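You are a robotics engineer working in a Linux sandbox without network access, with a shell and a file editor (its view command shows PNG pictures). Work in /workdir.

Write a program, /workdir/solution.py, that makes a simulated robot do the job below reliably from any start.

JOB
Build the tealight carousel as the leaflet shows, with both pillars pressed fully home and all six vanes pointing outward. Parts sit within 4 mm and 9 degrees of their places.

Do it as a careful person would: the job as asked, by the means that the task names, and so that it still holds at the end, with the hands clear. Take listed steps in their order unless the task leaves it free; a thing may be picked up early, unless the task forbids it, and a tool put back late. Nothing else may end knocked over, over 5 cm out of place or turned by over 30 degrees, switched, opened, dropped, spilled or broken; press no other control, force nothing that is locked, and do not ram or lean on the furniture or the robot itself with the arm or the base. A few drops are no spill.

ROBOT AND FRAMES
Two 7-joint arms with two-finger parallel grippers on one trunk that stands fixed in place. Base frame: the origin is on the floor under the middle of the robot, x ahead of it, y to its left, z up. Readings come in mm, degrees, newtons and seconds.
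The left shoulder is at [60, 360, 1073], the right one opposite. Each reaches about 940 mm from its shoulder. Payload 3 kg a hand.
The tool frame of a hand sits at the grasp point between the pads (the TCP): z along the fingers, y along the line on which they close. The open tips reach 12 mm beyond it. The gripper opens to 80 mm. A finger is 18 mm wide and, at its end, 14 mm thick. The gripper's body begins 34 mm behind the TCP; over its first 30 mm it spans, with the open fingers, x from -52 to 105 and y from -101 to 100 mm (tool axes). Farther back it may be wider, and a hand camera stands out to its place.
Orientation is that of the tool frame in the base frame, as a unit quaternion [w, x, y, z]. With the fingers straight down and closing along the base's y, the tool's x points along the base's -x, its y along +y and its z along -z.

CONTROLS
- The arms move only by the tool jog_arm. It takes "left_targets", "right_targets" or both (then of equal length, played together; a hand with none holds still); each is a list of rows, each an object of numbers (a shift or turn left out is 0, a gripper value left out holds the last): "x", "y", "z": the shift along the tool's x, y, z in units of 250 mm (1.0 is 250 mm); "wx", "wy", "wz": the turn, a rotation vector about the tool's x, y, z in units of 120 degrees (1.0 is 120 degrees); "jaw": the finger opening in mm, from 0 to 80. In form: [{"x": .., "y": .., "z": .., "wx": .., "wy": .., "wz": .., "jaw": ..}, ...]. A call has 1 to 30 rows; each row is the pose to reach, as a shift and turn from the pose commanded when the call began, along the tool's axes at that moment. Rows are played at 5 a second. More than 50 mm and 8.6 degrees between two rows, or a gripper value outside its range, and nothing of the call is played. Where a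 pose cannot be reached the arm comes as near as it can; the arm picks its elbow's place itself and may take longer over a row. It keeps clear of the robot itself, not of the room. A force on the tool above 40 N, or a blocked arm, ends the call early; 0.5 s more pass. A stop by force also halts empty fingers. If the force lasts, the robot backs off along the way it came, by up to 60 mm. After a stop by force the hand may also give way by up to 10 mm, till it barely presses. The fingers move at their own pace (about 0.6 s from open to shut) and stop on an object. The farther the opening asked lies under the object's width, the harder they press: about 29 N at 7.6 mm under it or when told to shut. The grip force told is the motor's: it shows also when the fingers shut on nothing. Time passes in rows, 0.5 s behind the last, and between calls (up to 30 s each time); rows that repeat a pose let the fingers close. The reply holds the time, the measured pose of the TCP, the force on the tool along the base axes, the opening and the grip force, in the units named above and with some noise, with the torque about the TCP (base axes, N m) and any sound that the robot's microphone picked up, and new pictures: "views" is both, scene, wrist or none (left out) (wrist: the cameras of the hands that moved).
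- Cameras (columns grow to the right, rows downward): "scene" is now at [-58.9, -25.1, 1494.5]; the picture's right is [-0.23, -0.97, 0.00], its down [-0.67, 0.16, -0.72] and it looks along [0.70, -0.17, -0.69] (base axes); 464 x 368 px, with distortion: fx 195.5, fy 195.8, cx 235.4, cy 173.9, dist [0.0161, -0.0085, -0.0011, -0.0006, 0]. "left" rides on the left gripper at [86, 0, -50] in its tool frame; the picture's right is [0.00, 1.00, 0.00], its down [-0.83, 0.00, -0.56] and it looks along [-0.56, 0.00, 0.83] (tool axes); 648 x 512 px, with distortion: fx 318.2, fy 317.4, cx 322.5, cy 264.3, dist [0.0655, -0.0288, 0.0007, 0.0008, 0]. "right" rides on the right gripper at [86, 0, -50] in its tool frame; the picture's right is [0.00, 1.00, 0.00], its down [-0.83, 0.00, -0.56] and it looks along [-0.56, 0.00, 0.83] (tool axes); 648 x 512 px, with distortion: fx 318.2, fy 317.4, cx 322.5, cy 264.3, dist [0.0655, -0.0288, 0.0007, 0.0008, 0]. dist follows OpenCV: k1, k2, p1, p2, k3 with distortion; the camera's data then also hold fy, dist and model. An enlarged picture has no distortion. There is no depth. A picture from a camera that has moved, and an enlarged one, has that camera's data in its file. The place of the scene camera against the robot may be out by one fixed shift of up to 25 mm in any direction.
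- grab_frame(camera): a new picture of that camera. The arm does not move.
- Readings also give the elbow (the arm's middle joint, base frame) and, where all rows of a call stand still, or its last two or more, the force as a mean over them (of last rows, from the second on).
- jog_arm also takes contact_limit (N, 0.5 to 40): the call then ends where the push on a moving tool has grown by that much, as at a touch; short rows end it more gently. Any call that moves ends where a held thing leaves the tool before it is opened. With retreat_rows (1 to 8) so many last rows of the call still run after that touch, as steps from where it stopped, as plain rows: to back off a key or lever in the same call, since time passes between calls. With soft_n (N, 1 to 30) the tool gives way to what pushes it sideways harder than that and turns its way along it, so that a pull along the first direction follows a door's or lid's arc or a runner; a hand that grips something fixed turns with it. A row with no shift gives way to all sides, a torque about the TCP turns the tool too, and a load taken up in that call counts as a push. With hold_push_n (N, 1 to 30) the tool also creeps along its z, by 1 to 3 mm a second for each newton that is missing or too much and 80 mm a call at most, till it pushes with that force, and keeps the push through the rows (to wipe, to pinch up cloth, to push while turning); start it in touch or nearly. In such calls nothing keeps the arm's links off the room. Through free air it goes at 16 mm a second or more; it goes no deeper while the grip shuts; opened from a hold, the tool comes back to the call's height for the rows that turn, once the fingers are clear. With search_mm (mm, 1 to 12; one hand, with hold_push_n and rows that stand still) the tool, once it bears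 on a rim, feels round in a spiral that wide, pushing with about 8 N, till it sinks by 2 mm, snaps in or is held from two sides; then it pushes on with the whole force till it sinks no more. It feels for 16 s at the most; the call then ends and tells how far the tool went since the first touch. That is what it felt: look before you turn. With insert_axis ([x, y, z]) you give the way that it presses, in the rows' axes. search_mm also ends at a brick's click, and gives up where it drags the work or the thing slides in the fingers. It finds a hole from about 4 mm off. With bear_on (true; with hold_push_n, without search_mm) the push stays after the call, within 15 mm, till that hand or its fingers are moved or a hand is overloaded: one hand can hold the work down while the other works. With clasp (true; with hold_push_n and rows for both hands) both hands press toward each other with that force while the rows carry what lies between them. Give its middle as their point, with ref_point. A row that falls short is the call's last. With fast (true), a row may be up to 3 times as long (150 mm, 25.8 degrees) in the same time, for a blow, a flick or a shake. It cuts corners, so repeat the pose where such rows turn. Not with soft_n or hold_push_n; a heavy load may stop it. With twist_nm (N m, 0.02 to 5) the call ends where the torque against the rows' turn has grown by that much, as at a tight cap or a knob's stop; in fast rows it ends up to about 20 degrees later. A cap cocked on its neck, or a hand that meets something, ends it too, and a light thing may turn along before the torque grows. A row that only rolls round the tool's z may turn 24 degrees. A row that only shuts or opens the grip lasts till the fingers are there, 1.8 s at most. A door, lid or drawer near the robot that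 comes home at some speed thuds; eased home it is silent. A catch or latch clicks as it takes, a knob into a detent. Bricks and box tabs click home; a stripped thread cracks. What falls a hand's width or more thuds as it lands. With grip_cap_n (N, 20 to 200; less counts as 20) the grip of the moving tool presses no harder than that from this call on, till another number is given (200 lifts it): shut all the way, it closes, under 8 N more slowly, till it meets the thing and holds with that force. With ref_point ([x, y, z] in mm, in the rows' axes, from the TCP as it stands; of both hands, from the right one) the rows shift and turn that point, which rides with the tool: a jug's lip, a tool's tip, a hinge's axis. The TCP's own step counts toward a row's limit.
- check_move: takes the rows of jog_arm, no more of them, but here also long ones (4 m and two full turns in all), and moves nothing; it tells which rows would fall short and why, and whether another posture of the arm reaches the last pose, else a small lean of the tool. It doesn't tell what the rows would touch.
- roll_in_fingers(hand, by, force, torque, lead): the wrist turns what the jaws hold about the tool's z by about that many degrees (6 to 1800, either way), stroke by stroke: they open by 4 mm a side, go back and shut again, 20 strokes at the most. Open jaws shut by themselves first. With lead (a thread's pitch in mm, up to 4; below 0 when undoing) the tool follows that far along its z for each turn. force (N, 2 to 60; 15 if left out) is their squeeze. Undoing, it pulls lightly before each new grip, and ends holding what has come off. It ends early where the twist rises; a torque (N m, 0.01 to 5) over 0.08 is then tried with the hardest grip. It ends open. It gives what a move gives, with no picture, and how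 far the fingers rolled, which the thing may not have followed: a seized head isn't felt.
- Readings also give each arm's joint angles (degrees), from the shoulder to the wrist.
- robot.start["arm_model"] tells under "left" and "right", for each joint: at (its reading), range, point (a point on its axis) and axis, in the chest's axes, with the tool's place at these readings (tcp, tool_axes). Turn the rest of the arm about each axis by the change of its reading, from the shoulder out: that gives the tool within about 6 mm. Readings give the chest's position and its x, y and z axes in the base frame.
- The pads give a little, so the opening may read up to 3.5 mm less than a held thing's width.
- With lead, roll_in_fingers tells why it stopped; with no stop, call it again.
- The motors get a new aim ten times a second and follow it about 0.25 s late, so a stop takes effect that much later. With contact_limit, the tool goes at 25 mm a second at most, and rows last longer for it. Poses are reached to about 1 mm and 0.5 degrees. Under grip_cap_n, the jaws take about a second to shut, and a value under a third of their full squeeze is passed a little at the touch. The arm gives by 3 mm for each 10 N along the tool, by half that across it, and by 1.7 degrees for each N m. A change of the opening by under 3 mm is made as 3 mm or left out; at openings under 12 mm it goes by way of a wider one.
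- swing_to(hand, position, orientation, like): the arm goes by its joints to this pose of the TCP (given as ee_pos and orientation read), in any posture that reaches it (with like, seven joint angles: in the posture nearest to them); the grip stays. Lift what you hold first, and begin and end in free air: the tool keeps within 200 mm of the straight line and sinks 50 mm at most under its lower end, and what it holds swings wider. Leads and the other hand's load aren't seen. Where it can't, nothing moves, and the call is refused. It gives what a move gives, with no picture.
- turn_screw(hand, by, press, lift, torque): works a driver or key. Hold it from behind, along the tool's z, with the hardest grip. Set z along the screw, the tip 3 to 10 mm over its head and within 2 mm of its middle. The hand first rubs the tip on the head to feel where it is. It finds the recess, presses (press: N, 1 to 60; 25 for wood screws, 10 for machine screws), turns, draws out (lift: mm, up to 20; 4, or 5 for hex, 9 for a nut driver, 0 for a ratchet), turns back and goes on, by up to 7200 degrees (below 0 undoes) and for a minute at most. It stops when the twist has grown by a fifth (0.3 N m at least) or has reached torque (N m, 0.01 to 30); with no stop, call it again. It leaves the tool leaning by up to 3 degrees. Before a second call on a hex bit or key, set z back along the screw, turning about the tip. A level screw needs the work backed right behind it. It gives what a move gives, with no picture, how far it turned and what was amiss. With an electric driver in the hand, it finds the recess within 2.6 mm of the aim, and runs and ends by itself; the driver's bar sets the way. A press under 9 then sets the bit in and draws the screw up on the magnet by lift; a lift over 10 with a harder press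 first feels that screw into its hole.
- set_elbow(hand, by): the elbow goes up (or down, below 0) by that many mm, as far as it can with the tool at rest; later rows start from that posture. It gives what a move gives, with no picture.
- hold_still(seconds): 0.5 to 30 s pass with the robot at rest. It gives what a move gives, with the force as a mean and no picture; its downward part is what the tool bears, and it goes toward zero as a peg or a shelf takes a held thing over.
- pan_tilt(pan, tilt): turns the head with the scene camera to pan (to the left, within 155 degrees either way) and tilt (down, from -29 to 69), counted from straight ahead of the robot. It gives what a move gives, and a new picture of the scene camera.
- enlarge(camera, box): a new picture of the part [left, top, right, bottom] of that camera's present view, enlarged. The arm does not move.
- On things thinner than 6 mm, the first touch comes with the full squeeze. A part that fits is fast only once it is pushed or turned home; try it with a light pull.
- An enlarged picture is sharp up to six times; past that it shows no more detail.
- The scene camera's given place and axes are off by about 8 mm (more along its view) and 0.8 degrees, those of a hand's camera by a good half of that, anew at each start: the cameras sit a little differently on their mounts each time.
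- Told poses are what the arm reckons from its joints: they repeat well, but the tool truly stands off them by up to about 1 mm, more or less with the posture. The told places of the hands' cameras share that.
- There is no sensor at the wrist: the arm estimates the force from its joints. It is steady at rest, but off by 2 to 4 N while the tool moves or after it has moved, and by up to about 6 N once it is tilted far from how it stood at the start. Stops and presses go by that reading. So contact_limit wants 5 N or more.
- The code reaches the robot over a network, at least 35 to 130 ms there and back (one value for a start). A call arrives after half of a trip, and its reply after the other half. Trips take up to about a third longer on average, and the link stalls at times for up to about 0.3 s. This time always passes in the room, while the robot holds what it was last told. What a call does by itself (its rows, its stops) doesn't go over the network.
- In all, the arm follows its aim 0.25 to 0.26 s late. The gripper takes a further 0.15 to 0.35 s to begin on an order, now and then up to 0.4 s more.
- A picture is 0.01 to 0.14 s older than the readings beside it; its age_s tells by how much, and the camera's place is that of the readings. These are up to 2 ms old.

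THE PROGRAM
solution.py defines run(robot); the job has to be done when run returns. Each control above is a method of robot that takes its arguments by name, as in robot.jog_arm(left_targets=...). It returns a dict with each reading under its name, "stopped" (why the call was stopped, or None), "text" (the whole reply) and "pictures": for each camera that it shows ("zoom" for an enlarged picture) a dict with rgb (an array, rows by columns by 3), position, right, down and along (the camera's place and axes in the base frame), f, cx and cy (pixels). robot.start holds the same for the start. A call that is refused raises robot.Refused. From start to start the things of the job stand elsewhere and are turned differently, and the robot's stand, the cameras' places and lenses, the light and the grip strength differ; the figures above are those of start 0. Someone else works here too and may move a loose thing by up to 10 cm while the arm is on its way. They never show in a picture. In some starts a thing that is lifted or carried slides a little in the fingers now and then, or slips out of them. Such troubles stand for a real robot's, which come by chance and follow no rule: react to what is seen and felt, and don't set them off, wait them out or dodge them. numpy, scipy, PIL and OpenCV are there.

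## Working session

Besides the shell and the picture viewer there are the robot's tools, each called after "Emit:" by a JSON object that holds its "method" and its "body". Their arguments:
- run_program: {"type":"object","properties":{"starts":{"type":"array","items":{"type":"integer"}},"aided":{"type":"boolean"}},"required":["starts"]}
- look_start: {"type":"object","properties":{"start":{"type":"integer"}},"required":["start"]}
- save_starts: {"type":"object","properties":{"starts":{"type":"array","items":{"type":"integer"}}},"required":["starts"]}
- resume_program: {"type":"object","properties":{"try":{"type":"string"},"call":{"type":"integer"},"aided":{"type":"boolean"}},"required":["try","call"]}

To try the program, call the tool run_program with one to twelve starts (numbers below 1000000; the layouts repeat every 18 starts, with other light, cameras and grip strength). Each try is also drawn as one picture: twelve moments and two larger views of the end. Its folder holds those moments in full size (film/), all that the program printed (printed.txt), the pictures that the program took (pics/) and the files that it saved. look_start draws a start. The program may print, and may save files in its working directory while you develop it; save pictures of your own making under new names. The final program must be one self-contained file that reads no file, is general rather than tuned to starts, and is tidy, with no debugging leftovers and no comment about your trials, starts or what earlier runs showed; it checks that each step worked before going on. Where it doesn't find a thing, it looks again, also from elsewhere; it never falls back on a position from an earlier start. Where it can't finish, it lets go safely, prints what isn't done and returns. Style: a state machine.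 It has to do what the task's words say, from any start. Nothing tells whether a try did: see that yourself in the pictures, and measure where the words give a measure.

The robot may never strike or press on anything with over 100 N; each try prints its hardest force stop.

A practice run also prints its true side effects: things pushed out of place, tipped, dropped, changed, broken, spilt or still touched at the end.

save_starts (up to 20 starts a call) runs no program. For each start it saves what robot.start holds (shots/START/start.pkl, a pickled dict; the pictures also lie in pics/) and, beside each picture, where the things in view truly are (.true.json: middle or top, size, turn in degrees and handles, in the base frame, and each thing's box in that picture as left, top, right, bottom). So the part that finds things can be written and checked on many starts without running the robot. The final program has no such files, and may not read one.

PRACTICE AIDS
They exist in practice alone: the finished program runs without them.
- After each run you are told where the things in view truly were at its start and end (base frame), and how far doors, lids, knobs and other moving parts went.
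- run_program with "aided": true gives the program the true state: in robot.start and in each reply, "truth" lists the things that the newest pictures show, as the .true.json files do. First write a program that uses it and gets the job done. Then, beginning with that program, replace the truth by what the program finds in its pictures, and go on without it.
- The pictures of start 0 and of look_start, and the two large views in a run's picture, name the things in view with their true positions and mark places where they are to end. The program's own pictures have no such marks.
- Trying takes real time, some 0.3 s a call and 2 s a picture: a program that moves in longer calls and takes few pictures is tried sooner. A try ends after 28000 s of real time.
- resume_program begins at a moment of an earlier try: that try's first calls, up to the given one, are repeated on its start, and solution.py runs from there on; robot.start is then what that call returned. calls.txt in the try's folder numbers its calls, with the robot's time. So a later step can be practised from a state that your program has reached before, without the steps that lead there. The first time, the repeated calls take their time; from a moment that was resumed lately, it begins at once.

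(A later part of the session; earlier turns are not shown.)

```bash
cd /workdir && sed -n 1,345p src/g_planner.py
```

```text
# ---------------------------------------------------------------------------------------------------------------------
# Planning: grasps, and the way of a part from where it lies to its seat
# ---------------------------------------------------------------------------------------------------------------------

PLAY, BACK_OFF, LIFT, DRAG_LIFT = 12.0, 55.0, 40.0, 15.0
STOP_COST, SWAP_COST, TIGHT, AWKWARD, UNSTEADY, BLOCKED = 2.5, 3.5, 4.0, 10.0, 40.0, 100.0
MOST_TWIST, MOST_DROP = 30.0, 15.0
BARE_TABLE = Solids(shift([(0, 0, -50.0)]), np.array([[999, 999, 50.0]]), np.zeros(1))
# The search for a grasp goes by chance, and may miss a narrow one.
SECOND_SEARCHES = 6


class Grasps:
    """The ways to hold a shape: tool poses in its frame, each of which stands for its copies turned by the spins.

    The rests are the poses in which the shape can be put down without rolling off or toppling.
    """

    def __init__(self, shape, spins, *fans):
        poses, widths, costs = (np.concatenate(column) for column in zip(*fans))
        hands = hand_solids(poses, widths + 2)
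        beyond_pads = [1, 2, *range(4, len(hands.halves))]
        hands = Solids(hands.poses[:, beyond_pads], hands.halves[beyond_pads], hands.roundings[beyond_pads])
        fits = clearances(hands, shape.solids).min(1) > 2
        self.shape, self.spins, self.rests = shape, spins, [] if shape is TURNTABLE else shape.usual
        self.poses, self.widths, self.costs = poses[fits], widths[fits], costs[fits]

    def every(self, spins):
        return (spins @ self.poses[:, None]).reshape(-1, 4, 4)

    def beside(self, grip, width, spins):
        """The cost of each grasp in each spin for a second hand, while the first holds the shape by the grip."""
        tools = self.every(spins)
        costs = np.full(len(tools), np.inf)
        apart = angle(tools[:, :3, 2], grip[:3, 2])
        keep = apart > 65
        hands = hand_solids(tools[keep], np.repeat(self.widths, len(spins))[keep] + PLAY)
        gaps = clearances(hands, hand_solids(grip, width + PLAY), 20.0)
        costs[keep] = crowding(gaps - 4, 0) + np.square((apart[keep] - 115) / 60)
        return costs.reshape(len(self.poses), -1)

    def swaps(self):
        spins = self.spins[::max(1, len(self.spins) // 8)]
        return np.array([self.beside(grip, width, spins).min(1) for grip, width in zip(self.poses, self.widths)])

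    def tables(self):
        """For each rest and grasp, the cost of holding the shape while it lies so on an empty table."""
        costs = np.zeros((len(self.rests), len(self.poses)))
        for row, rest in zip(costs, self.rests):
            tools = rest @ self.every(self.spins)
            gaps = clearances(hand_solids(tools, np.repeat(self.widths, len(self.spins)) + PLAY), BARE_TABLE)
            holding = np.where(slant(tools) < 50, crowding(gaps, 1.5) + slant(tools) / 90, np.inf)
            row[:] = holding.reshape(len(row), -1).min(1)
        return costs


def fan(point, closing, ahead, width, pitches, cost=0.0, depth=3.5):
    """Grasps with the pads' point at this depth on the given point, pitched about the line on which they close."""
    upright = frame(np.cross(closing, ahead), closing, ahead, point)
    poses = ((upright @ about(Y, np.array(pitches, float)) @ shift(-depth * Z))[:, None] @ EITHER_END).reshape(-1, 4, 4)
    return poses, np.full(len(poses), float(width)), np.full(len(poses), cost)


def round_fan(height, width, pitches, cost=0.0, depth=3.5):
    return fan(height * Z, Y, -Z, width, pitches, cost, depth)


def stem_fan(x, up, pitches, cost):
    return fan((x, 0, 6.4 + up), Y, -up * Z, 6.5, pitches, cost, 6.5)


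ALL_ROUND, EITHER_END = about(Z, np.arange(0, 360, 15.0)), about(Z, np.array([0, 180.0]))
GRASPS = {grasps.shape: grasps for grasps in (
    Grasps(TEALIGHT, ALL_ROUND,
           round_fan(12, 38, (0, 10, 20, 30), 0.2, 8), round_fan(13.5, 38, (20, 30, 40), 0.5, 8),
           round_fan(8.5, 38, range(0, 46, 15), 0, 6), round_fan(6, 38, range(75, 181, 15), 0.3, 7)),
    Grasps(TURNTABLE, ALL_ROUND,
           round_fan(192, 5.6, range(0, 91, 15)), round_fan(150, 5.6, range(45, 121, 25), 0.3),
           round_fan(100, 14, range(45, 121, 25), 0.3)),
    Grasps(TREE, ALL_ROUND,
           round_fan(34, 21, range(0, 91, 10), 0, 7), round_fan(18.5, 26.8, range(30, 121, 15), 0.1, 6)),
    Grasps(PILLAR, ALL_ROUND,
           round_fan(124, 19, range(0, 91, 15)), round_fan(95, 16, range(45, 121, 25), 0.4),
           round_fan(45, 16, range(60, 121, 30), 0.6)),
    Grasps(BEAM, np.concatenate([EITHER_END, EITHER_END @ shift(BEAM_TOP * Z) @ about(X, 180.0)]),
           fan((37, 0, 7.5), Y, -Z, 21.6, range(-20, 21, 10), 0, 7.5),
           *(fan((x, 0, 7.5), Y, -Z, 21.6, (-10, 0, 10), cost, 7.5) for x, cost in ((30, 0.1), (45, 0.2))),
           *(fan((x, 2, 5), Z, -Y, 10, (-20, 0, 20), 0.3, 6) for x in (37, -37))),
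    Grasps(FINIAL, ALL_ROUND,
           round_fan(9.5, 18, range(0, 46, 10), 0, 6), round_fan(8.5, 18, range(55, 136, 20), 0.2, 7.5)),
    Grasps(HUB, ALL_ROUND,
           round_fan(26, 16, range(0, 41, 10), 0, 5), round_fan(9, 58, range(0, 181, 20), 0.5, 6)),
    Grasps(VANE, HERE[None],
           stem_fan(4, 1, range(-45, 46, 15), 0.15), stem_fan(9, 1, range(-45, 46, 15), 0.05),
           stem_fan(13.5, 1, range(-30, 31, 15), 0), stem_fan(13, -1, range(-30, 31, 15), 0.2),
           *(fan((18, 0.5 * side, 6.4), Z, -side * Y, 12.8, range(-45, 46, 15), 0.1, 7.5) for side in (1, -1)),
           *(fan(carry(BLADE, (x, 0, 0))[0], BLADE[:3, 2], -X, 1.8, pitches, 0.5)
             for x, pitches in ((72, range(-90, 91, 15)), (56, (-90, -75, -60, 60, 75, 90))))))}

# Points within the flat parts, over which a fingertip can bear on them.
DRAG_SPOTS = {TEALIGHT: circle(9, 7, corners=8), HUB: circle(16, 8, corners=8),
              BEAM: [(x, 0, 5) for x in (-30, -15, 15, 30)], VANE: [(x, 0, 6.25) for x in (42, 50, 60, 70)]}


def crowding(gaps, least):
    """A cost for small gaps; a gap under the least one blocks the way."""
    lack = np.maximum(least - gaps, 0).sum(-1)
    return np.maximum(np.exp(-np.maximum(gaps, least) / 2.5) - 0.04, 0).sum(-1) + 2 * lack + BLOCKED * (lack > 0)


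class Pick(namedtuple("Pick", "cost hand part approach grip width opening posture")):
    """The tool's poses in the part's frame as the fingers come round it and once they are shut."""

    @property
    def skew(self):
        """The roll, the pitch and the twist by which the part turns into line."""
        return np.abs(rotvec(inverse(self.grip) @ self.approach))


Move = namedtuple("Move", "cost pose posture")
Swap = namedtuple("Swap", "cost grip width giver taker")
Drag = namedtuple("Drag", "cost touch pull")


def no_pick(part):
    return Pick(np.inf, None, part, *[None] * 5)


def least_cost(held):
    return min(costs.min() for costs in held.values())


def backed(tools, by=BACK_OFF):
    return tools @ shift(np.multiply.outer(by, -Z))


def about_pads(rotvecs):
    return shift(7 * Z) @ turn(rotvecs) @ shift(-7 * Z)


def raised(poses, by=LIFT):
    return shift(np.multiply.outer(by, Z)) @ poses


def slant(tools):
    return angle(tools[..., :3, 2], -Z)


def span(widths, rolls, twists):
    """The opening that goes round a thing of this width which lies askew between the pads."""
    rolls, twists = np.radians(np.abs(rolls)), np.radians(np.abs(twists))
    return np.minimum((widths + PLAY + 18 * np.sin(twists) + 22 * np.sin(rolls)) / np.cos(twists), 80) - PLAY


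def fingertips_on(points, turns):
    """Tool poses, turned like this, in which the shut fingers touch the points with their lowest spot."""
    tips = carry(turns, [(side * x, y, z) for x, z in PAD_EDGE for side in (-1, 1) for y in (-9, 9)])
    weights = np.exp(tips[..., 2:].min(1, keepdims=True) - tips[..., 2:])
    return shift(points - (weights * tips).sum(1) / weights.sum(1)) @ turns


class Planner:
    def __init__(self, cell):
        self.cell, self.failures, self.last_costs = cell, [], {}

    def worth_a_try(self, hand, tools):
        palm = carry(tools, list(itertools.product((-20, 20), (-101, 101), (-34, -200))))
        return hand.arm.may_reach(tools) & (palm[..., 2].min(1) > self.cell.top - 20)

    def reach(self, hand, tools, widths, but=(), lift=LIFT):
        """The cost of working at each tool pose, with its ways in and out, and the arm's postures there."""
        postures, usable = np.zeros((len(tools), 7)), self.worth_a_try(hand, tools)
        if usable.any():
            postures[usable], usable[usable.copy()] = hand.arm.solve(tools[usable])
        costs = np.where(usable, 0.6 * hand.arm.strain(postures), np.inf)
        bodies = self.cell.at_rest(*but)
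        others = joined([body.solids for body in bodies])
        least = np.repeat([-2.5 if self.cell.may_be_brushed(body) else 1.0 for body in bodies],
                          [len(body.shape.lumps) for body in bodies])
        gaps = np.full((len(tools), len(least)), 99.0)
        ways = [(tools, PLAY, 0), (backed(tools, 18), PLAY, 0), (backed(tools, BACK_OFF), PLAY, 3),
                (raised(tools, lift / 2), PLAY, 0), (raised(tools, lift), PLAY, 1), (tools, 0, -1.5)]
        for i, (way, play, margin) in enumerate(ways):
            k = np.flatnonzero(np.isfinite(costs))
            if len(k):
                movers = hand_solids(way[k], widths[k] + play)
                if i % 2 == 0:
                    moved, reached = hand.arm.solve(way[k], postures[k], 6 if i else 0)
                    costs[k[~reached]] = np.inf
                    movers = joined([movers, hand.arm.solids(moved)])
                gaps[k] = np.minimum(gaps[k], clearances(movers, others, 12.0) - margin)
                costs[(gaps < least - 15).any(1)] = np.inf
        return costs + crowding(gaps, least), postures

    def follow(self, hand, postures, way, opening, part):
        """The cost of going on from each posture through its tool poses of the way, in touch with the part."""
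        others, costs = joined([body.solids for body in self.cell.at_rest(part)]), 0
        for tools in way:
            postures, reached = hand.arm.solve(tools, postures)
            gaps = clearances(hand.solids(postures, opening), others)
            costs += np.where(reached & (gaps.min(1) > 0.5), hand.arm.strain(postures) + crowding(gaps, 0), np.inf)
        return costs / len(way)

    def seat_costs(self, hand, goals, grips, widths, lift):
        """For each grip and goal pose of the part, the cost of setting it there and the arm's posture."""
        tools = (goals @ grips[:, None]).reshape(-1, 4, 4)
        costs, postures = self.reach(hand, tools, np.repeat(widths, len(goals)), lift=lift)
        costs += np.where(widths < 3, 6, 0).repeat(len(goals)) + slant(tools) / 90
        return costs.reshape(len(grips), -1), postures.reshape(len(grips), -1, 7)

    def outlook(self, shape, goal, lift):
        """The cost of the way on to the goal: for each hand and grasp, and for each rest on the table."""
        grasps, cell = GRASPS[shape], self.cell
        direct = {hand: self.seat_costs(hand, goal @ grasps.spins, grasps.poses, grasps.widths, lift)[0].min(1)
                  for hand in cell.hands}
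        held, tables = dict(direct), grasps.tables
        for _ in range(4):
            lying = (tables + grasps.costs + np.minimum(*held.values())).min(1, initial=np.inf)
            for hand in cell.hands:
                held[hand] = np.min([direct[hand], STOP_COST + (tables + lying[:, None]).min(0, initial=np.inf),
                                     SWAP_COST + (grasps.swaps + grasps.costs + held[cell.other(hand)]).min(1)], 0)
        return held, lying

    def pick(self, hand, part, onward):
        """The best way for the hand to pick the part up, given the cost of the onward way with each grasp.

        In a tight spot the grasp is varied by a spin about the part's axis, a pitch and a lesser depth, and the hand
        may come with a roll and a twist against it, for the part turns into line as the fingers shut.
        """
        grasps = GRASPS[part.shape]
        plain, racked = grasps.every(grasps.spins), self.cell.stands_in_hole(part)
        is_round = grasps.spins is ALL_ROUND
        most_roll = 14 if racked else 40 if part.shape is TREE else 22
        limits = np.array([8 * is_round, 7, 3, most_roll, 0 if racked or is_round else 62])
        scales = 99, 30, 2.2, 8 if racked else 14, 20

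        def rated(index, variations, count, chance=1.0):
            spin, pitch, less, roll, twist = variations.T
            kind = index // len(grasps.spins)
            widths = grasps.widths[kind]
            # A roll lifts one of the pads, which must still get hold of a wide, low part.
            deeper = widths / 2 * np.abs(np.sin(np.radians(roll))) * (part.shape in (TEALIGHT, BEAM, HUB))
            grips = backed(about(Z, spin) @ plain[index] @ about_pads(np.outer(pitch, Y)), np.abs(less) - deeper)
            approaches = grips @ about_pads(np.outer(roll, X) + np.outer(twist, Z))
            tools = part.pose @ approaches
            costs = (grasps.costs + onward)[kind] + np.square(variations / scales).sum(1) + slant(tools) / 90
            costs += STOP_COST * (np.abs(twist) > MOST_TWIST)
            for failed in self.failures:
                costs += 3 * np.exp(-np.square(step_between(failed, tools) / 25).sum(1))
            k = np.flatnonzero((costs < BLOCKED) & self.worth_a_try(hand, tools))
            k = k[np.argsort(costs[k] + RANDOM.exponential(chance, len(k)))[:count]]
            openings = span(widths, roll, twist)
            for by in (0, 12) if variations.any() else ():
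                hands = hand_solids(backed(approaches[k], by), openings[k] + PLAY)
                k = k[clearances(hands, part.shape.solids).min(1) > 1]
            reaching, postures = self.reach(hand, tools[k], openings[k], [part])
            return [(Pick(costs[i] + cost, hand, part, approaches[i], grips[i], widths[i], openings[i], posture),
                     index[i], variations[i]) for i, cost, posture in zip(k, reaching, postures) if cost < np.inf]

        picks = rated(np.arange(len(plain)), np.zeros((len(plain), 5)), 500)
        for margin, chance in ((1.5, 1.0), (AWKWARD, 30.0)):
            if min((pick.cost for pick, _, _ in picks), default=np.inf) < onward.min() + margin:
                break
            variations = RANDOM.uniform(-1, 1, (9000, 5)) * limits
            picks += rated(RANDOM.integers(len(plain), size=len(variations)), variations, 1200, chance)
            for size in (0.5, 0.35, 0.25, 0.15) if picks else ():
                picks = sorted(picks, key=lambda entry: entry[0].cost)[:30]
                index, variations = (np.repeat([entry[i] for entry in picks], 10, 0) for i in (1, 2))
                picks += rated(index, np.clip(variations + RANDOM.normal(size=variations.shape) * size * limits,
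                                              -limits, limits), 300)
        return min((pick for pick, _, _ in picks), key=lambda pick: pick.cost, default=no_pick(part))

    def eased(self, pick):
        """The pick with the open fingers shifted aside within their play, away from what they have to pass."""
        cell, part = self.cell, pick.part
        asides = np.arange(-3, 3.1, 0.5) * (not cell.stands_in_hole(part))
        approaches = pick.approach @ shift(np.outer(asides, Y))
        others, costs = joined([body.solids for body in cell.at_rest(part)]), np.square(asides / 4)
        for by in range(0, 31, 5):
            hands = hand_solids(backed(part.pose @ approaches, by), pick.opening + PLAY)
            costs += np.exp(-clearances(hands, others) / 2).sum(1) + np.exp(-clearances(hands, part.solids).min(1))
        return pick._replace(approach=approaches[costs.argmin()])

    def best_pick(self, part, held):
        best = no_pick(part)
        for hand in sorted(held, key=lambda hand: held[hand].min()):
            if held[hand].min() + 1 < best.cost:
                best = min(best, self.pick(hand, part, held[hand]), key=lambda pick: pick.cost)
        return best

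    def clearing(self, part):
        """The best way to pick the part up just to put it down elsewhere."""
        tables = GRASPS[part.shape].tables
        onward = tables.min(0, initial=3.0 if len(tables) else BLOCKED)
        return self.best_pick(part, dict.fromkeys(self.cell.hands, onward))

    def in_the_way(self, part, held, bodies, bound=BLOCKED):
        """Those of the bodies without which the part could be picked up at a cost under the bound."""
        cell, now = self.cell, self.cell.parts
        movable = [body for body in bodies if body is not part and not body.seat and GRASPS[body.shape].rests]
        cell.parts = [body for body in now if body not in movable]
        pick, cell.parts = self.best_pick(part, held), now
        if pick.cost >= bound:
            return []
        hands = hand_solids(backed(part.pose @ pick.approach, np.array([0, 18, BACK_OFF])), pick.opening + PLAY)
        return [body for body in movable if clearances(hands, body.solids).min() < 2]

    def next_pick(self, parts, goals, held):
        """The pick of the part that it would be worst to leave till last, or of one that stands in its way."""
        cell, later = self.cell, {}
        for part in parts if len(parts) > 1 else ():
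            key = (part, *origin(part.pose).round(-1))
            if key not in self.last_costs:
                now, cell.parts = cell.parts, [body for body in cell.parts if body is part or body not in parts]
                cell.parts += [Body(part.shape, goal) for goal in goals]
                self.last_costs[key] = min(self.best_pick(part, held).cost, BLOCKED)
                cell.parts = now
            later[part] = self.last_costs[key]
        picks = []
        for part in sorted(parts, key=lambda part: -later.get(part, 0)):
            picks.append((self.best_pick(part, held), later.get(part, 0)))
            if picks[-1][0].cost < min(picks[-1][1] + 1, BLOCKED):
                break
        pick = min(picks, key=lambda entry: (entry[0].cost >= BLOCKED, entry[0].cost - entry[1]))[0]
        for _ in range(SECOND_SEARCHES):
            if pick.cost >= BLOCKED:
                pick = self.best_pick(pick.part, held)
        if len(parts) == 1 or pick.cost < least_cost(held) + TIGHT:
            return pick
        neighbours = self.in_the_way(pick.part, held, parts, min(pick.cost - 2, BLOCKED))
        return min([pick] + [self.best_pick(part, held) for part in neighbours], key=lambda pick: pick.cost)

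    def seating(self, hand, goals, penalties, lift):
        """The best of the goal poses for the hand's load."""
        costs, postures = self.seat_costs(hand, goals, hand.grip[None], np.array([hand.opening]), lift)
        best = (costs[0] + penalties).argmin()
        return Move(costs[0, best] + penalties[best], goals[best], postures[0, best])

    def stop(self, hand, lying=itertools.repeat(0.0), count=800):
        """The best place to put the hand's load down on the table, given the cost of the way on from each rest.

        It is let go as much higher as the fingers reach below it, and at worst in a pose in which it may not stay.
        """
```

```bash
cd /workdir && cat src/b_parts.py
```

```text
# ---------------------------------------------------------------------------------------------------------------------
# Models of the parts, of the bench and of the hands
# ---------------------------------------------------------------------------------------------------------------------


class Mark:
    """A closed outline on a face of a lump: the mouth of a chamfered hole, or a patch of colour."""

    def __init__(self, loop, colour, chamfer=0.0, up=1):
        self.colour, self.corners, self.centre = colour, loop, loop.mean(0)
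        edges = np.stack([loop, np.roll(loop, -1, 0)], axis=1)
        normal = np.tile(up * Z, (len(loop), 1))
        self.edges, self.must_face, self.must_not_face = edges, normal, -normal
        if chamfer:
            inward = unit(self.centre - edges.mean(1))
            width = length(self.centre - edges.mean(1)).mean()
            mouth = self.centre + (edges - self.centre) * (1 + chamfer / width)
            self.edges = np.concatenate([edges - chamfer * up * Z, mouth])
            self.must_face = np.concatenate([inward + normal, normal])
            self.must_not_face = np.concatenate([-normal, inward + normal])


def hole(radius, z, centre=(0, 0), chamfer=1.0, up=1):
    return Mark(circle(radius, z, centre, 24), "shade", chamfer, up)


def square_hole(side, pose, chamfer=1.0):
    corners = np.array([(1, 1, 0), (-1, 1, 0), (-1, -1, 0), (1, -1, 0)]) * side / 2
    return Mark(carry(pose, corners), "shade", chamfer)


class Shape:
    """A kind of thing. It is the same after a turn about its z by 360 / symmetry degrees; 0 stands for round.

    usual and fallen list which of its directions may point up while it lies on a level top; racked lists the poses
    that it may have in the racks.
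    """

    def __init__(self, name, lumps, marks=(), symmetry=1, usual=(Z,), fallen=(), racked=()):
        self.name, self.lumps, self.marks, self.symmetry, self.racked = name, lumps, marks, symmetry, racked
        self.pieces = [lump for lump in lumps if lump.colour] + list(marks)
        self.colours = np.array([piece.colour for piece in self.pieces])
        self.corners = np.concatenate([lump.corners for lump in lumps])
        self.centre = (self.corners.min(0) + self.corners.max(0)) / 2
        self.radius = length(self.corners - self.centre).max()
        self.solids = joined([lump.solids for lump in lumps])
        self.usual = [self.grounded(levelled(up)) for up in usual]
        self.fallen = [self.grounded(levelled(up)) for up in fallen]

    def grounded(self, poses):
        return shift(np.multiply.outer(-carry(poses, self.corners)[..., 2].min(-1), Z)) @ poses

    def dots(self):
        """Points spread over the coloured surfaces, by colour."""
        found = {}
        for piece in self.pieces:
            if isinstance(piece, Lump):
                points = piece.skin(self.radius / 14)
                points = points - 0.5 * unit(points - piece.centre)
            else:
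                points = piece.centre + np.concatenate([(piece.corners - piece.centre) * k for k in (0.95, 0.5)])
            if piece.colour not in ("shade", "metal"):
                found.setdefault(piece.colour, []).append(points)
        found = {colour: RANDOM.permutation(np.concatenate(points)) for colour, points in found.items()}
        weights = {colour: len(points) ** 0.5 for colour, points in found.items()}
        return {colour: found[colour][:int(64 * w / sum(weights.values()))] for colour, w in weights.items()}


class Body:
    """A thing at a pose. Once built in it knows its seat; while it is held, grip is the tool's pose in its frame."""

    def __init__(self, shape, pose):
        self.shape, self.pose, self.seat, self.grip = shape, pose, None, None

    @property
    def pivot(self):
        """The frame in which it is apt to shift and turn."""
        return shift(origin(self.pose)) if self.grip is None else self.pose @ self.grip

    @property
    def riders(self):
        """The parts that are built directly on it."""
        return [seat.part for seat in self.seat.children if seat.part] if self.seat else []

    @property
    def markers(self):
        """The riders that show how it is turned."""
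        return [rider for rider in self.riders if rider.shape in (TREE, VANE)]

    def move_to(self, pose, but=()):
        """Moves it together with what is built on it."""
        for rider in self.riders:
            if rider not in but:
                rider.move_to(pose @ inverse(self.pose) @ rider.pose, but)
        self.pose = pose

    @property
    def centre(self):
        return carry(self.pose, self.shape.centre)[0]

    @property
    def solids(self):
        return self.shape.solids.at(self.pose)


def tipped(*degrees):
    return [about(Y, a)[:3, 2] for a in degrees]


RACK_TOP = 23.8
BASE_TOP, RING_HEIGHT = 24.3, 5.5
RINGS = [(x, y) for x in (-40.0, 40.0) for y in (-61.0, 61.0)]
PILLAR_X = 72.0
BASE = Shape(
    "base",
    [lathe([(98, 1), (99.7, 3.8), (99.7, BASE_TOP - 2), (97.4, BASE_TOP)], "walnut", corners=48)]
    + [lathe([(21.7, BASE_TOP), (21.7, BASE_TOP + RING_HEIGHT)], "brass", ring) for ring in RINGS],
    [hole(3, BASE_TOP, (0, 0), 1.5)] + [hole(4.05, BASE_TOP, (x, 0), 1.5) for x in (-PILLAR_X, PILLAR_X)],
    symmetry=2)

CUP_TOP = 14.5
TEALIGHT = Shape(
    "tealight",
    [lathe([(19, 0), (19, CUP_TOP)], "metal"), lathe([(0.7, CUP_TOP), (0.7, 16)], corners=8)],
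    [Mark(circle(18.6, CUP_TOP), "red")],
    symmetry=0, fallen=tipped(180, 90))

DISC_TOP, TREE_X, SPINDLE_TOP = 32.5, 30.0, 210.0
TURNTABLE = Shape(
    "turntable",
    [lathe([(43, DISC_TOP - 9), (44, DISC_TOP - 8), (44, DISC_TOP - 1), (43, DISC_TOP)], "white", corners=48),
     lathe([(7, DISC_TOP), (7, 117.7), (3.6, 127)], "wood"),
     lathe([(2.8, 127), (2.8, SPINDLE_TOP - 2.3), (1.5, SPINDLE_TOP)], "brass", corners=16),
     lathe([(1.5, 0), (2.8, 2), (2.8, DISC_TOP - 9)], "brass", corners=16)],
    [hole(9, DISC_TOP, (x, 0), 0.8) for x in (-TREE_X, TREE_X)],
    symmetry=2, usual=tipped(0, 29.3), fallen=tipped(103))

TREE = Shape(
    "tree",
    [lathe([(13.4, 13.3), (13.4, 23), (8.4, 31)], "green"),
     lathe([(10.5, 31), (10.5, 37.3), (5.6, 46)], "green"),
     lathe([(7.4, 46), (0.3, 63.3)], "green"),
     lathe([(7.8, 0), (8.6, 0.8), (8.6, 13.3)], "walnut")],
    symmetry=0, fallen=tipped(101, 68))

PILLAR_HEIGHT = 128.0
PILLAR = Shape(
    "pillar",
    [lathe([(6.9, 11), (8, 18), (8, 110), (7, 117)], "wood"),
     lathe([(9.5, 0), (9.5, 7.8), (7.7, 11)], "wood"),
     lathe([(7.4, 117), (9.5, 120.3), (9.5, PILLAR_HEIGHT)], "wood"),
     lathe([(3, PILLAR_HEIGHT), (3, 149), (1.7, 150.3)], "wood", corners=16),
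     lathe([(2.6, -17.8), (4, -16.4), (4, 0)], "wood", corners=16)],
    symmetry=0, usual=(), fallen=tipped(90), racked=[shift((x, 0, RACK_TOP)) for x in range(-105, 106, 15)])

BEAM_TOP = 10.0
BEAM = Shape(
    "beam",
    # As lumps of their own, the short ends get their due weight in a fit.
    [box(xs, (-11, 11), (0, BEAM_TOP), "walnut", bevel=0.9) for xs in ((-85.5, 85.5), (-86, -84), (84, 86))],
    [hole(3.3, z, (x, 0), 1.8, up) for x in (-PILLAR_X, 0, PILLAR_X) for z, up in ((BEAM_TOP, 1), (0, -1))],
    symmetry=2, fallen=[Y])

FINIAL = Shape("finial", [lathe([(9, 0), (9, 12.9), (8, 18), (3, 26)], "red")], symmetry=0, fallen=tipped(95))

HUB_TOP = 16.0
VANE_SEATS = about(Z, np.arange(0, 360, 60.0)) @ shift((22, 0, HUB_TOP))
HUB = Shape(
    "hub",
    [lathe([(28, 0), (29, 1), (29, HUB_TOP - 1), (28, HUB_TOP)], "red", corners=48),
     lathe([(8, HUB_TOP), (8, 34), (4, 40)], "red")],
    [square_hole(5.2, seat) for seat in VANE_SEATS],
    symmetry=6, fallen=tipped(135))

VANE_DROOP = 3.5
BLADE = shift((0, 0, 6.25)) @ about(X, 28.0)
# Turned over like this, a vane differs only by its peg.
VANE_FLIP = BLADE @ about(X, 180.0) @ inverse(BLADE)
BLADE_EDGE = [(29, 10.1), (82.5, 18.6), (87.2, 16.5), (89.7, 12.2)]
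VANE = Shape(
    "vane",
    [Lump(np.array([(x, s * y, z) for x, y in BLADE_EDGE for s in (-1, 1) for z in (-0.9, 0.9)]), "wood", BLADE),
     box((-3.7, 31.7), (-3.4, 3.4), (0, 12.6), "wood"),
     box((-2.35, 2.35), (-2.35, 2.35), (-13, 0), "wood")],
    usual=[(0.14, -0.99, 0.1), (-0.19, -0.46, 0.87), (-0.12, 0.47, -0.88)],
    fallen=[(0, 0.73, -0.69), (0, -0.88, 0.47)],
    racked=[shift((x, -385, RACK_TOP)) @ about(Z, yaw) @ about(Y, VANE_DROOP)
            for x in range(-175, 86, 13) for yaw in (-90.0, 90.0)])

# What stands fixed on the bench and around it, counted from the middle of the pillar rack's underside.
RACKS = Shape("racks", [
    box((-124.6, 124.6), (-17.6, 17.6), (0, RACK_TOP), "wood"),
    box((-194, 104), (-396.3, -373.7), (0, RACK_TOP), "wood"),
    box((-120.2, 105.2), (163.1, 206.9), (0, 33), "wood")])
FRONT = -250.0
BENCH = Shape("bench", [box((FRONT, 500), (-622, 1200), (-40, 0))])
LEAFLET = shift((143, 0, 0)) @ about(Y, 30.0)
SURROUNDINGS = Shape("surroundings", [
    box((-900, 500), (-700, -622), (-700, 900)),
    box((-1200, -405), (-700, -562), (335, 420)),
    box((330, 500), (-700, 1200), (0, 900)),
    box((0, 40), (-432, -10), (0, 330), pose=LEAFLET),
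    box((0, 40), (189, 620), (0, 400), pose=LEAFLET),
    *(lathe([(radius, 33), (radius, top)], centre=(x, 185), corners=12)
      for x, radius, top in ((-100, 8, 58), (-42, 13, 81), (16, 12, 89), (77, 16.5, 127))),
    box((-85, 125), (255, 1200), (0, 110)),
    box((-205, -115), (250, 1200), (0, 35))])

PAD_TIP = 12.0
PALM = [box((-20, 20), (-101, 101), (-105, -34)),
        box((-53, -20), (-16, 16), (-78, -44)),
        lathe([(44, -270), (44, -105)], corners=16),
        box((-25, 25), (-92, 60), (-150, -105))]
CAMERA_MOUNT = [box((73, 107), (-14, 14), (-78, -45)),
                box((-35, 35), (-8, 8), (-7, 7), pose=shift((50, 0, -82)) @ about(Y, -24.0))]


def finger(side, opening):
    pose = about(Z, 90.0 - 90 * side) @ shift((0, opening / 2, 0))
    return [box((-9.2, 9.2), (-PAD_TIP, 5.5), (0, 14), pose=pose @ about(X, -90.0), rounding=4.5),
            box((-10, 10), (-4, 4), (-11, 11), pose=pose @ shift((0, 16, -14)) @ about(X, 30.0)),
            box((-10.5, 10.5), (9, 26), (-34, -22), pose=pose)]


@functools.cache
def hand_shape(opening, camera=True):
    return Shape("hand", finger(1, opening) + finger(-1, opening) + PALM + CAMERA_MOUNT * camera)


def hand_solids(tools, openings):
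    """The solids of a hand at each tool pose. The first is one pad, the fourth the other."""
    shut = hand_shape(0).solids
    sides = np.array([1, 1, 1, -1, -1, -1] + [0] * len(PALM + CAMERA_MOUNT))
    spread = shift(np.multiply.outer(openings, sides)[..., None] * Y / 2)
    return shut._replace(poses=tools[..., None, :, :] @ spread @ shut.poses)


PAD_EDGE = [(9.2, -5), (9.2, 5.6), (8.1, 10.1), (5.6, PAD_TIP)]
OPEN_PADS = Shape("pads", [
    Lump(np.array([(s * x, y, z) for x, z in PAD_EDGE for s in (-1, 1) for y in (40, 48.9)]), "black", about(Z, side))
    for side in (0.0, 180.0)])
```

```bash
cd /workdir && ls runs | tail -15 && ls runs/039_start97 | head && wc -l runs/039_start97/calls.txt && tail -70 runs/039_start97/calls.txt | cut -c1-200; cat dev/t95.py; cat dev/hook.py; cat build.py
```

```text
038_start88
038_start89
038_start90
039_start100
039_start101
039_start102
039_start91
039_start92
039_start93
039_start94
039_start95
039_start96
039_start97
039_start98
039_start99
calls.txt
film
film.png
pics
printed.txt
solution.py
1298 runs/039_start97/calls.txt
1229 1950.0 s jog_arm
1230 1951.2 s swing_to
1231 1952.3 s hold_still
1232 1952.4 s enlarge
1233 1966.2 s jog_arm
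1234 1967.2 s hold_still
1235 1967.3 s enlarge
1236 1970.5 s jog_arm
1237 1971.6 s hold_still
1238 1971.7 s enlarge
1239 1973.5 s jog_arm
1240 1974.5 s hold_still
1241 1974.6 s enlarge
1242 1976.4 s jog_arm
1243 1977.5 s hold_still
1244 1977.5 s enlarge
1245 1980.9 s jog_arm
1246 1984.1 s jog_arm
1247 1985.1 s hold_still
1248 1985.2 s enlarge
1249 1987.3 s jog_arm
1250 1989.3 s jog_arm
1251 1990.3 s hold_still
1252 1990.4 s enlarge
1253 1992.4 s jog_arm
1254 1993.4 s hold_still
1255 1993.5 s enlarge
1256 1995.7 s jog_arm
1257 1997.7 s jog_arm
1258 1999.1 s swing_to
1259 2000.2 s hold_still
1260 2000.3 s enlarge
1261 2003.5 s jog_arm
1262 2006.7 s jog_arm
1263 2008.1 s swing_to
1264 2009.2 s hold_still
1265 2009.2 s enlarge
1266 2024.2 s jog_arm
1267 2025.2 s hold_still
1268 2025.3 s enlarge
1269 2027.5 s jog_arm
1270 2029.6 s jog_arm
1271 2030.7 s hold_still
1272 2030.7 s enlarge
1273 2032.5 s jog_arm
1274 2033.6 s hold_still
1275 2033.6 s enlarge
1276 2035.2 s jog_arm
1277 2036.3 s hold_still
1278 2036.4 s enlarge
1279 2039.4 s jog_arm
1280 2042.4 s jog_arm
1281 2043.4 s hold_still
1282 2043.5 s enlarge
1283 2046.7 s jog_arm
1284 2047.8 s hold_still
1285 2047.8 s enlarge
1286 2049.7 s jog_arm
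1287 2051.0 s swing_to
1288 2052.1 s hold_still
1289 2052.2 s enlarge
1290 2055.1 s jog_arm
1291 2056.2 s hold_still
1292 2056.2 s enlarge
1293 2059.2 s jog_arm
1294 2062.0 s jog_arm
1295 2063.1 s hold_still
1296 2063.1 s enlarge
1297 2073.6 s jog_arm
1298 2076.8 s jog_arm
exec(open('/workdir/dev/refit.py').read())
import time
d=pickle.load(open('/workdir/dev/s97.pkl','rb'))
before=[p for n,p in d['parts'] if n=='vane' and p[1,3]<-540][0]
print('before',f1(origin(before)),'yaw %.1f'%heading(before),'tip',f1(carry(before,88*X)))
a=d['after']; print('after',f1(origin(a)),'yaw %.1f'%heading(a),'tip',f1(carry(a,88*X)))
t=d['tool']@shift(53*Z); print('tool',f1(origin(t)),t[:3,:3].T.round(2).tolist()); print('tool in before',f1(origin(inverse(before)@t)),'in after',f1(origin(inverse(a)@t)))
print('closing in before',(inverse(before)@t)[:3,1].round(2),'after',(inverse(a)@t)[:3,1].round(2))
cps=sorted(glob.glob('/workdir/runs/037_start79/cp*.pkl'))
b=load_cp(cps[-1]); c=b.cell; P=b.planner
print(f1(origin(c.fixtures[0].pose)),f1(origin(d['anchor'])))
off=shift(origin(c.fixtures[0].pose)-origin(d['anchor']))
seat=b.seats[-1]; v=seat.part; seat.fill(None); v.pose=off@a
held,lying=P.outlook(VANE,seat.pose(),seat.depth+HOVER)
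t0=time.time(); p=P.best_pick(v,held); print('pick',p.cost,p.width,time.time()-t0)
t0=time.time(); g=P.drag(v,held); print('drag',g.cost,g.pull,time.time()-t0)
for h in c.hands:
    tools,costs,q=P.touches(h,v); print(h.name,len(costs),np.sort(costs)[:5])
# ---- dev hook: log, overlays, checkpoints ----
import pickle, time, os, base64
np.set_printoptions(precision=1, suppress=True, linewidth=220)
class DEV: most = 0; calls = 0; n = 0; t = 0; b = None; stop = None; resume = None; pics = True; t0 = time.time(); cpu = 0
def f1(v): return '[' + ' '.join('%.1f' % x for x in np.ravel(v)) + ']'
_print = print
def log(*a):
    with open('log.txt', 'a') as f: _print('%3d %4.0fs' % (DEV.calls, DEV.t), *a, file=f)
def print(*a):
    _print(DEV.calls, *a)
    with open('log.txt', 'a') as f: _print(*a, file=f)
class Proxy:
    def __init__(s, r): s._r = r; s.start = r.start; s.Refused = r.Refused
    def __getattr__(s, name):
        def f(**k):
            try: rep = getattr(s._r, name)(**k)
            except s.Refused as e:
                log('   REFUSED', name, str(e)[:120], {a: np.round(b, 2).tolist() for a, b in k.items() if a in ('position', 'orientation', 'like')}, [(h.name, f1(h.posture)) for h in DEV.b.cell.hands]); raise
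            DEV.calls += 1; dt = rep.get('t', DEV.t) - DEV.t; DEV.t = rep.get('t', DEV.t)
            if name == 'swing_to':
                c = DEV.b.cell; h = getattr(c, k['hand']); got = np.array(rep[k['hand'] + '_joint angles'])
                if np.abs(got - k['like']).max() > 4: log('   POSTURE', h.name, 'off', f1(got - k['like']))
                with open('swings.pkl', 'ab') as f_: pickle.dump(dict(call=DEV.calls, hand=h.name, a=h.posture, like=np.array(k['like']), b=got, dt=time.process_time() - DEV.cpu, t=dt, stopped=rep['stopped'], sound=rep['text'][-400:],
                    hands=[(x.posture, x.opening, x.load and x.load.shape.name, x.load and x.grip) for x in c.hands], parts=[(p.shape.name, p.pose) for p in c.at_rest()]), f_)
            DEV.cpu = time.process_time()
            for l in rep['text'].split('\n'):
                if 'leant' in l or 'fell short' in l or 'falls short' in l or 'short of' in l: log('   TEXT', name, l[:160])
            snd = [l for l in rep['text'].split('\n') if 'sound' in l.lower() or 'heard' in l.lower() or 'microphone' in l.lower()]
            if snd: log('   SOUND', name, snd[0][:100])
            if rep.get('stopped'): log('   STOP', name, rep['stopped'][:110].replace('the force on the tool changed by as much as was asked', 'contact').split(';')[0])
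            DEV.last = rep
            return rep
        return f
_fit = fit
def fit(loose, views, scene, reaches=(3.0, 1.2, 0.6), drift=None, mounts=False):
    before = {b: b.pose for b in loose}; piv = {b: b.pivot for b in loose}
    out = _fit(loose, views, scene, reaches, drift, mounts)
    if drift and DEV.b and not isinstance(reaches, tuple):
        DEV.n += 1; s = DEV.b.seat; txt = []
        for b in loose:
            txt.append('%s %.2f %s' % (b.shape.name[:4], out[0][b], f1(step_between(HERE, inverse(piv[b]) @ b.pose @ inverse(before[b]) @ piv[b]))))
            if s and b.shape is s.shape and length(origin(b.pose) - origin(s.pose())) < 120: txt[-1] += ' misfit ' + f1(s.misfit(b.pose))
        log('   m%03d' % DEV.n, ' | '.join(txt), 'drift', f1(step_between(views[-1].pose, views[-1].fitted)[:3]) if len(views) > 1 else '')
        ims = []
        for v in views:
            keep, v.pose = v.pose, v.fitted; im = np.clip(v.rgb[..., ::-1] * 1.2, 0, 255).astype('u1').copy()
            for b in loose:
                pts = outline(b, v, scene, 300)[0]
                if len(pts):
                    for x, y in v.project(carry(b.pose, pts))[0]: cv2.circle(im, (int(x * 16), int(y * 16)), 9, (255, 255, 0), -1, cv2.LINE_AA, 4)
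            v.pose = keep; im = im[::-1, ::-1].copy(); cv2.putText(im, 'm%d %s' % (DEV.n, v.hand), (4, 18), 0, 0.6, (0, 255, 255), 1); ims.append(cv2.resize(im, (648, 512)))
        cv2.imwrite('m%03d.jpg' % DEV.n, np.hstack(ims), [1, 88])
        if DEV.pics:
            pickle.dump(dict(loose=[(b.shape.name, before[b], b.grip, loose[b], b.pose) for b in loose], scene=[(b.shape.name, b.pose) for b in scene if b not in loose], reaches=reaches, drift=drift,
                views=[dict(jpg=cv2.imencode('.webp', v.rgb.astype('u1'), [cv2.IMWRITE_WEBP_QUALITY, 97])[1], f=v.focal, cx=v.middle[0], cy=v.middle[1], pose=v.pose, hand=v.hand, cast=v.cast) for v in views],
                hands=[(h.name, h.tool, h.opening) for h in DEV.b.cell.hands]), open('m%03d.pkl' % DEV.n, 'wb'))
    return out
_read = Hand.read
def read(self, reply): _read(self, reply); self.force = np.array(reply[self.name + '_ft_force'])
Hand.read = read
_slide = Cell.slide
def slide(self, hand, goal, stride=20.0, **g):
    f0 = hand.force; r = _slide(self, hand, goal, stride, **g); e = step_between(goal, hand.tool)
    if r or length(e) > 1.0 or length(hand.force - f0) > 5 or stride <= 2: log('   slide', hand.name, 'off', f1(e), 'F', f1(f0), f1(hand.force))
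    return r
Cell.slide = slide
_follow = Cell.follow
def follow(self, hand, way):
    for leg in way:
        a = hand.posture; _jog = self.jog
        def jog(h, tools, **k):
            t = DEV.t; r = _jog(h, tools, **k); d = h.arm.apart(h.posture, leg[-1]); e = step_between(tools[-1], h.tool)
            if length(step_between(tools[-1], h.arm.forward(leg[-1]))) > 0.01: log('   CUT', h.name, len(tools), 'of', len(leg)); return r
            with open('legs.pkl', 'ab') as f_: pickle.dump(dict(call=DEV.calls, hand=h.name, a=a, like=leg[-1], b=h.posture, rows=len(leg), t=DEV.t - t, e=e, d=d), f_)
            if d > 25 or length(e) > 2.5: log('   LEG', h.name, len(leg), 'apart %.0f' % d, f1(a), f1(leg[-1]), 'off', f1(h.posture - leg[-1]), f1(e))
            return r
        self.jog = jog
        try: _follow(self, hand, [leg])
        finally: del self.jog
Cell.follow = follow
def snapshot(b):
    c = b.cell
    return dict(start=DEV.start, hands=[(h.mount_error, h.cast) for h in c.hands], anchor=c.fixtures[0].pose, parts=[(p.shape.name, p.pose) for p in c.parts],
                seats=[(c.parts.index(s.part) if s.part else None, s.pressed) for s in b.seats], calls=DEV.calls, n=DEV.n)
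def pack(v): return dict(jpg=cv2.imencode('.webp', v.rgb.astype('u1'), [cv2.IMWRITE_WEBP_QUALITY, 97])[1], f=v.focal, cx=v.middle[0], cy=v.middle[1], pose=v.pose, hand=v.hand, cast=v.cast,
                        blockers=[(b.shape.name, b.pose, [(l.corners) for l in b.shape.lumps]) for b in v.blockers])
_confirm = Stock.confirm
def confirm(self, views):
    pickle.dump(dict(cp=snapshot(DEV.b), views=[pack(v) for v in views], held=[i for i, p in enumerate(self.cell.parts) if p.grip is not None]), open('sv%03d.pkl' % DEV.calls, 'wb'))
    before = {p: p.pose for p in self.cell.parts}; _confirm(self, views)
    if before: log('   confirm: gone', [(p.shape.name, f1(origin(q))) for p, q in before.items() if p not in self.cell.parts], 'moved', [(p.shape.name, f1(step_between(before[p], p.pose))) for p in self.cell.parts if length(origin(p.pose) - origin(before[p])) > 2])
Stock.confirm = confirm
_register = Stock.register
def register(self, hand, *parts):
    _register(self, hand, *parts); s = DEV.b.seat; at = parts[0].centre if parts else origin(s.pose()) if s else origin(hand.tool)
    log('   sag', hand.name, 'tool', f1(step_between(hand.told, hand.tool)), 'there', f1(carry(hand.sag, at)[0] - at))
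Stock.register = register
_mend = Stock.mend_sag
def mend_sag(self, hands, *a):
    t = origin(hands[0].tool); _mend(self, hands, *a); d = origin(hands[0].tool) - t
    if length(d) > 0.1: log('   mend', hands[0].name, f1(d))
Stock.mend_sag = mend_sag
_aside = Stock.mend_sag_from_aside
def aside(self, hands, *a):
    t = origin(hands[0].tool); _aside(self, hands, *a); d = origin(hands[0].tool) - t
    if length(d) > 0.8: log('   mend aside', hands[0].name, f1(d))
Stock.mend_sag_from_aside = aside
_eased = Planner.eased
def eased(self, pick):
    p = _eased(self, pick); y = (inverse(pick.approach) @ p.approach)[1, 3]
    if abs(y) > 0.7: log('   eased %.1f' % y)
    return p
Planner.eased = eased
_search = search
def search(shape, *a, **k):
    f = _search(shape, *a, **k)
    if f.score < 1.1 or DEV.b.stock.surveys > 1: log('   search', shape.name, 'colour %.2f edges %.2f doubt %.2f' % f[1:], f1(origin(f.pose)), 'tilt %.0f' % angle(f.pose[:3, 2], Z))
    return f
def wrap(name):
    f = getattr(Builder, name)
    def g(self):
        c = self.cell; DEV.b = self; extra = ''
        if name == 'choose' and not any(h.load for h in c.hands):
            pickle.dump(snapshot(self), open('cp%03d.pkl' % DEV.calls, 'wb'))
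            if DEV.stop and DEV.stop(self): log('dev stop'); return None
        if name == 'recover' and self.mishaps > DEV.most: log('dev stop: mishaps'); return None
        p = self.plan
        if name == 'approach':
            tool = p.part.pose @ p.approach
            extra = '%s %s cost %.1f at %s tilt %.0f w %.1f skew %s part tilt %.0f' % (p.hand.name, p.part.shape.name, p.cost, f1(origin(tool)), angle(tool[:3, 2], -Z), p.width, f1(rotvec(inverse(p.grip) @ p.approach)), angle(p.part.pose[:3, 2], Z))
        if name == 'drag': extra = '%s %s cost %.1f at %s pull %s' % (p.touch.hand.name, p.touch.part.shape.name, p.cost, f1(origin(p.touch.part.pose @ p.touch.approach)), f1(p.pull))
        if name in ('insert', 'put_down', 'hand_over'): extra = '%s cost %.1f opening %.1f' % (self.hand.name, p.cost, self.hand.opening)
        if name not in ('choose', 'single_out', 'route', 'grasp', 'release'): log(name.upper(), extra)
        try: r = f(self)
        except Mishap: raise
        except Exception:
            import traceback; log('EXC', traceback.format_exc()); raise
        if name == 'survey': log('   parts', len(c.parts), 'seated', sum(s.part is not None for s in self.seats), 'top %.1f' % c.top, f1(origin(c.fixtures[0].pose)))
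        if name == 'finish':
            for q in c.parts: log('  ', q.shape.name, f1(q.centre), 'tilt %.1f yaw %.1f' % (angle(q.pose[:3, 2], Z), heading(q.pose))) if not q.seat or q.shape in (BASE, TURNTABLE, HUB) else 0
        return r
    g.__name__ = name; setattr(Builder, name, g)
for _n in 'survey choose single_out drag square_up approach grasp route put_down hand_over insert release press spin recover finish'.split(): wrap(_n)
def run(robot):
    robot = Proxy(robot); cp = DEV.resume and pickle.loads(base64.b64decode(DEV.resume))
    if cp: robot.start = cp['start']
    DEV.start = {k: v for k, v in robot.start.items() if k not in ('pictures', 'text')}
    DEV.start['pictures'] = {k: dict(p, rgb=np.zeros(p['rgb'].shape[:2] + (0,), 'u1')) for k, p in robot.start['pictures'].items()}
    b = Builder(robot)
    if cp:
        c = b.cell; DEV.calls, DEV.n = cp['calls'], cp['n']; SH = {S.name: S for S in KIT}
        for h, (m, k) in zip(c.hands, cp['hands']): h.mount_error, h.cast = m, k
        c.fixtures = [Body(S, cp['anchor']) for S in (RACKS, BENCH, SURROUNDINGS)]; c.top = cp['anchor'][2, 3]; c.parts = [Body(SH[n], p) for n, p in cp['parts']]
        for s, (i, pr) in zip(b.seats, cp['seats']): s.fill(None if i is None else c.parts[i]); s.pressed = pr
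        c.settle(); b.stock.surveys = 1; real = b.survey
        def first(): b.survey = real; return b.choose
        b.survey = first
    if 'prepare' in globals(): prepare(b)
    b.run(); print('end; real %.0f s, cpu %.0f s, mishaps %d' % (time.time() - DEV.t0, time.process_time(), b.mishaps))
"""build.py [final] [cp=path] [stop=expr] [extra.py]"""
import glob,sys,base64
t='\n\n'.join(open(f).read() for f in sorted(glob.glob('/workdir/src/*.py')))
if 'final' not in sys.argv:
    t+='\n\n'+open('/workdir/dev/hook.py').read()
    for a in sys.argv[1:]:
        if a.startswith('cp='): t+='\nDEV.resume=%r\n'%base64.b64encode(open(a[3:],'rb').read())
        elif a.startswith('stop='): t+='\nDEV.stop=lambda b: %s\n'%a[5:]
        elif a.startswith('most='): t+='\nDEV.most=%s\n'%a[5:]
        else: t+='\n'+open(a).read()
open('/workdir/solution.py','w').write(t); compile(t,'solution.py','exec')
print(t.count('\n'),'lines')
```

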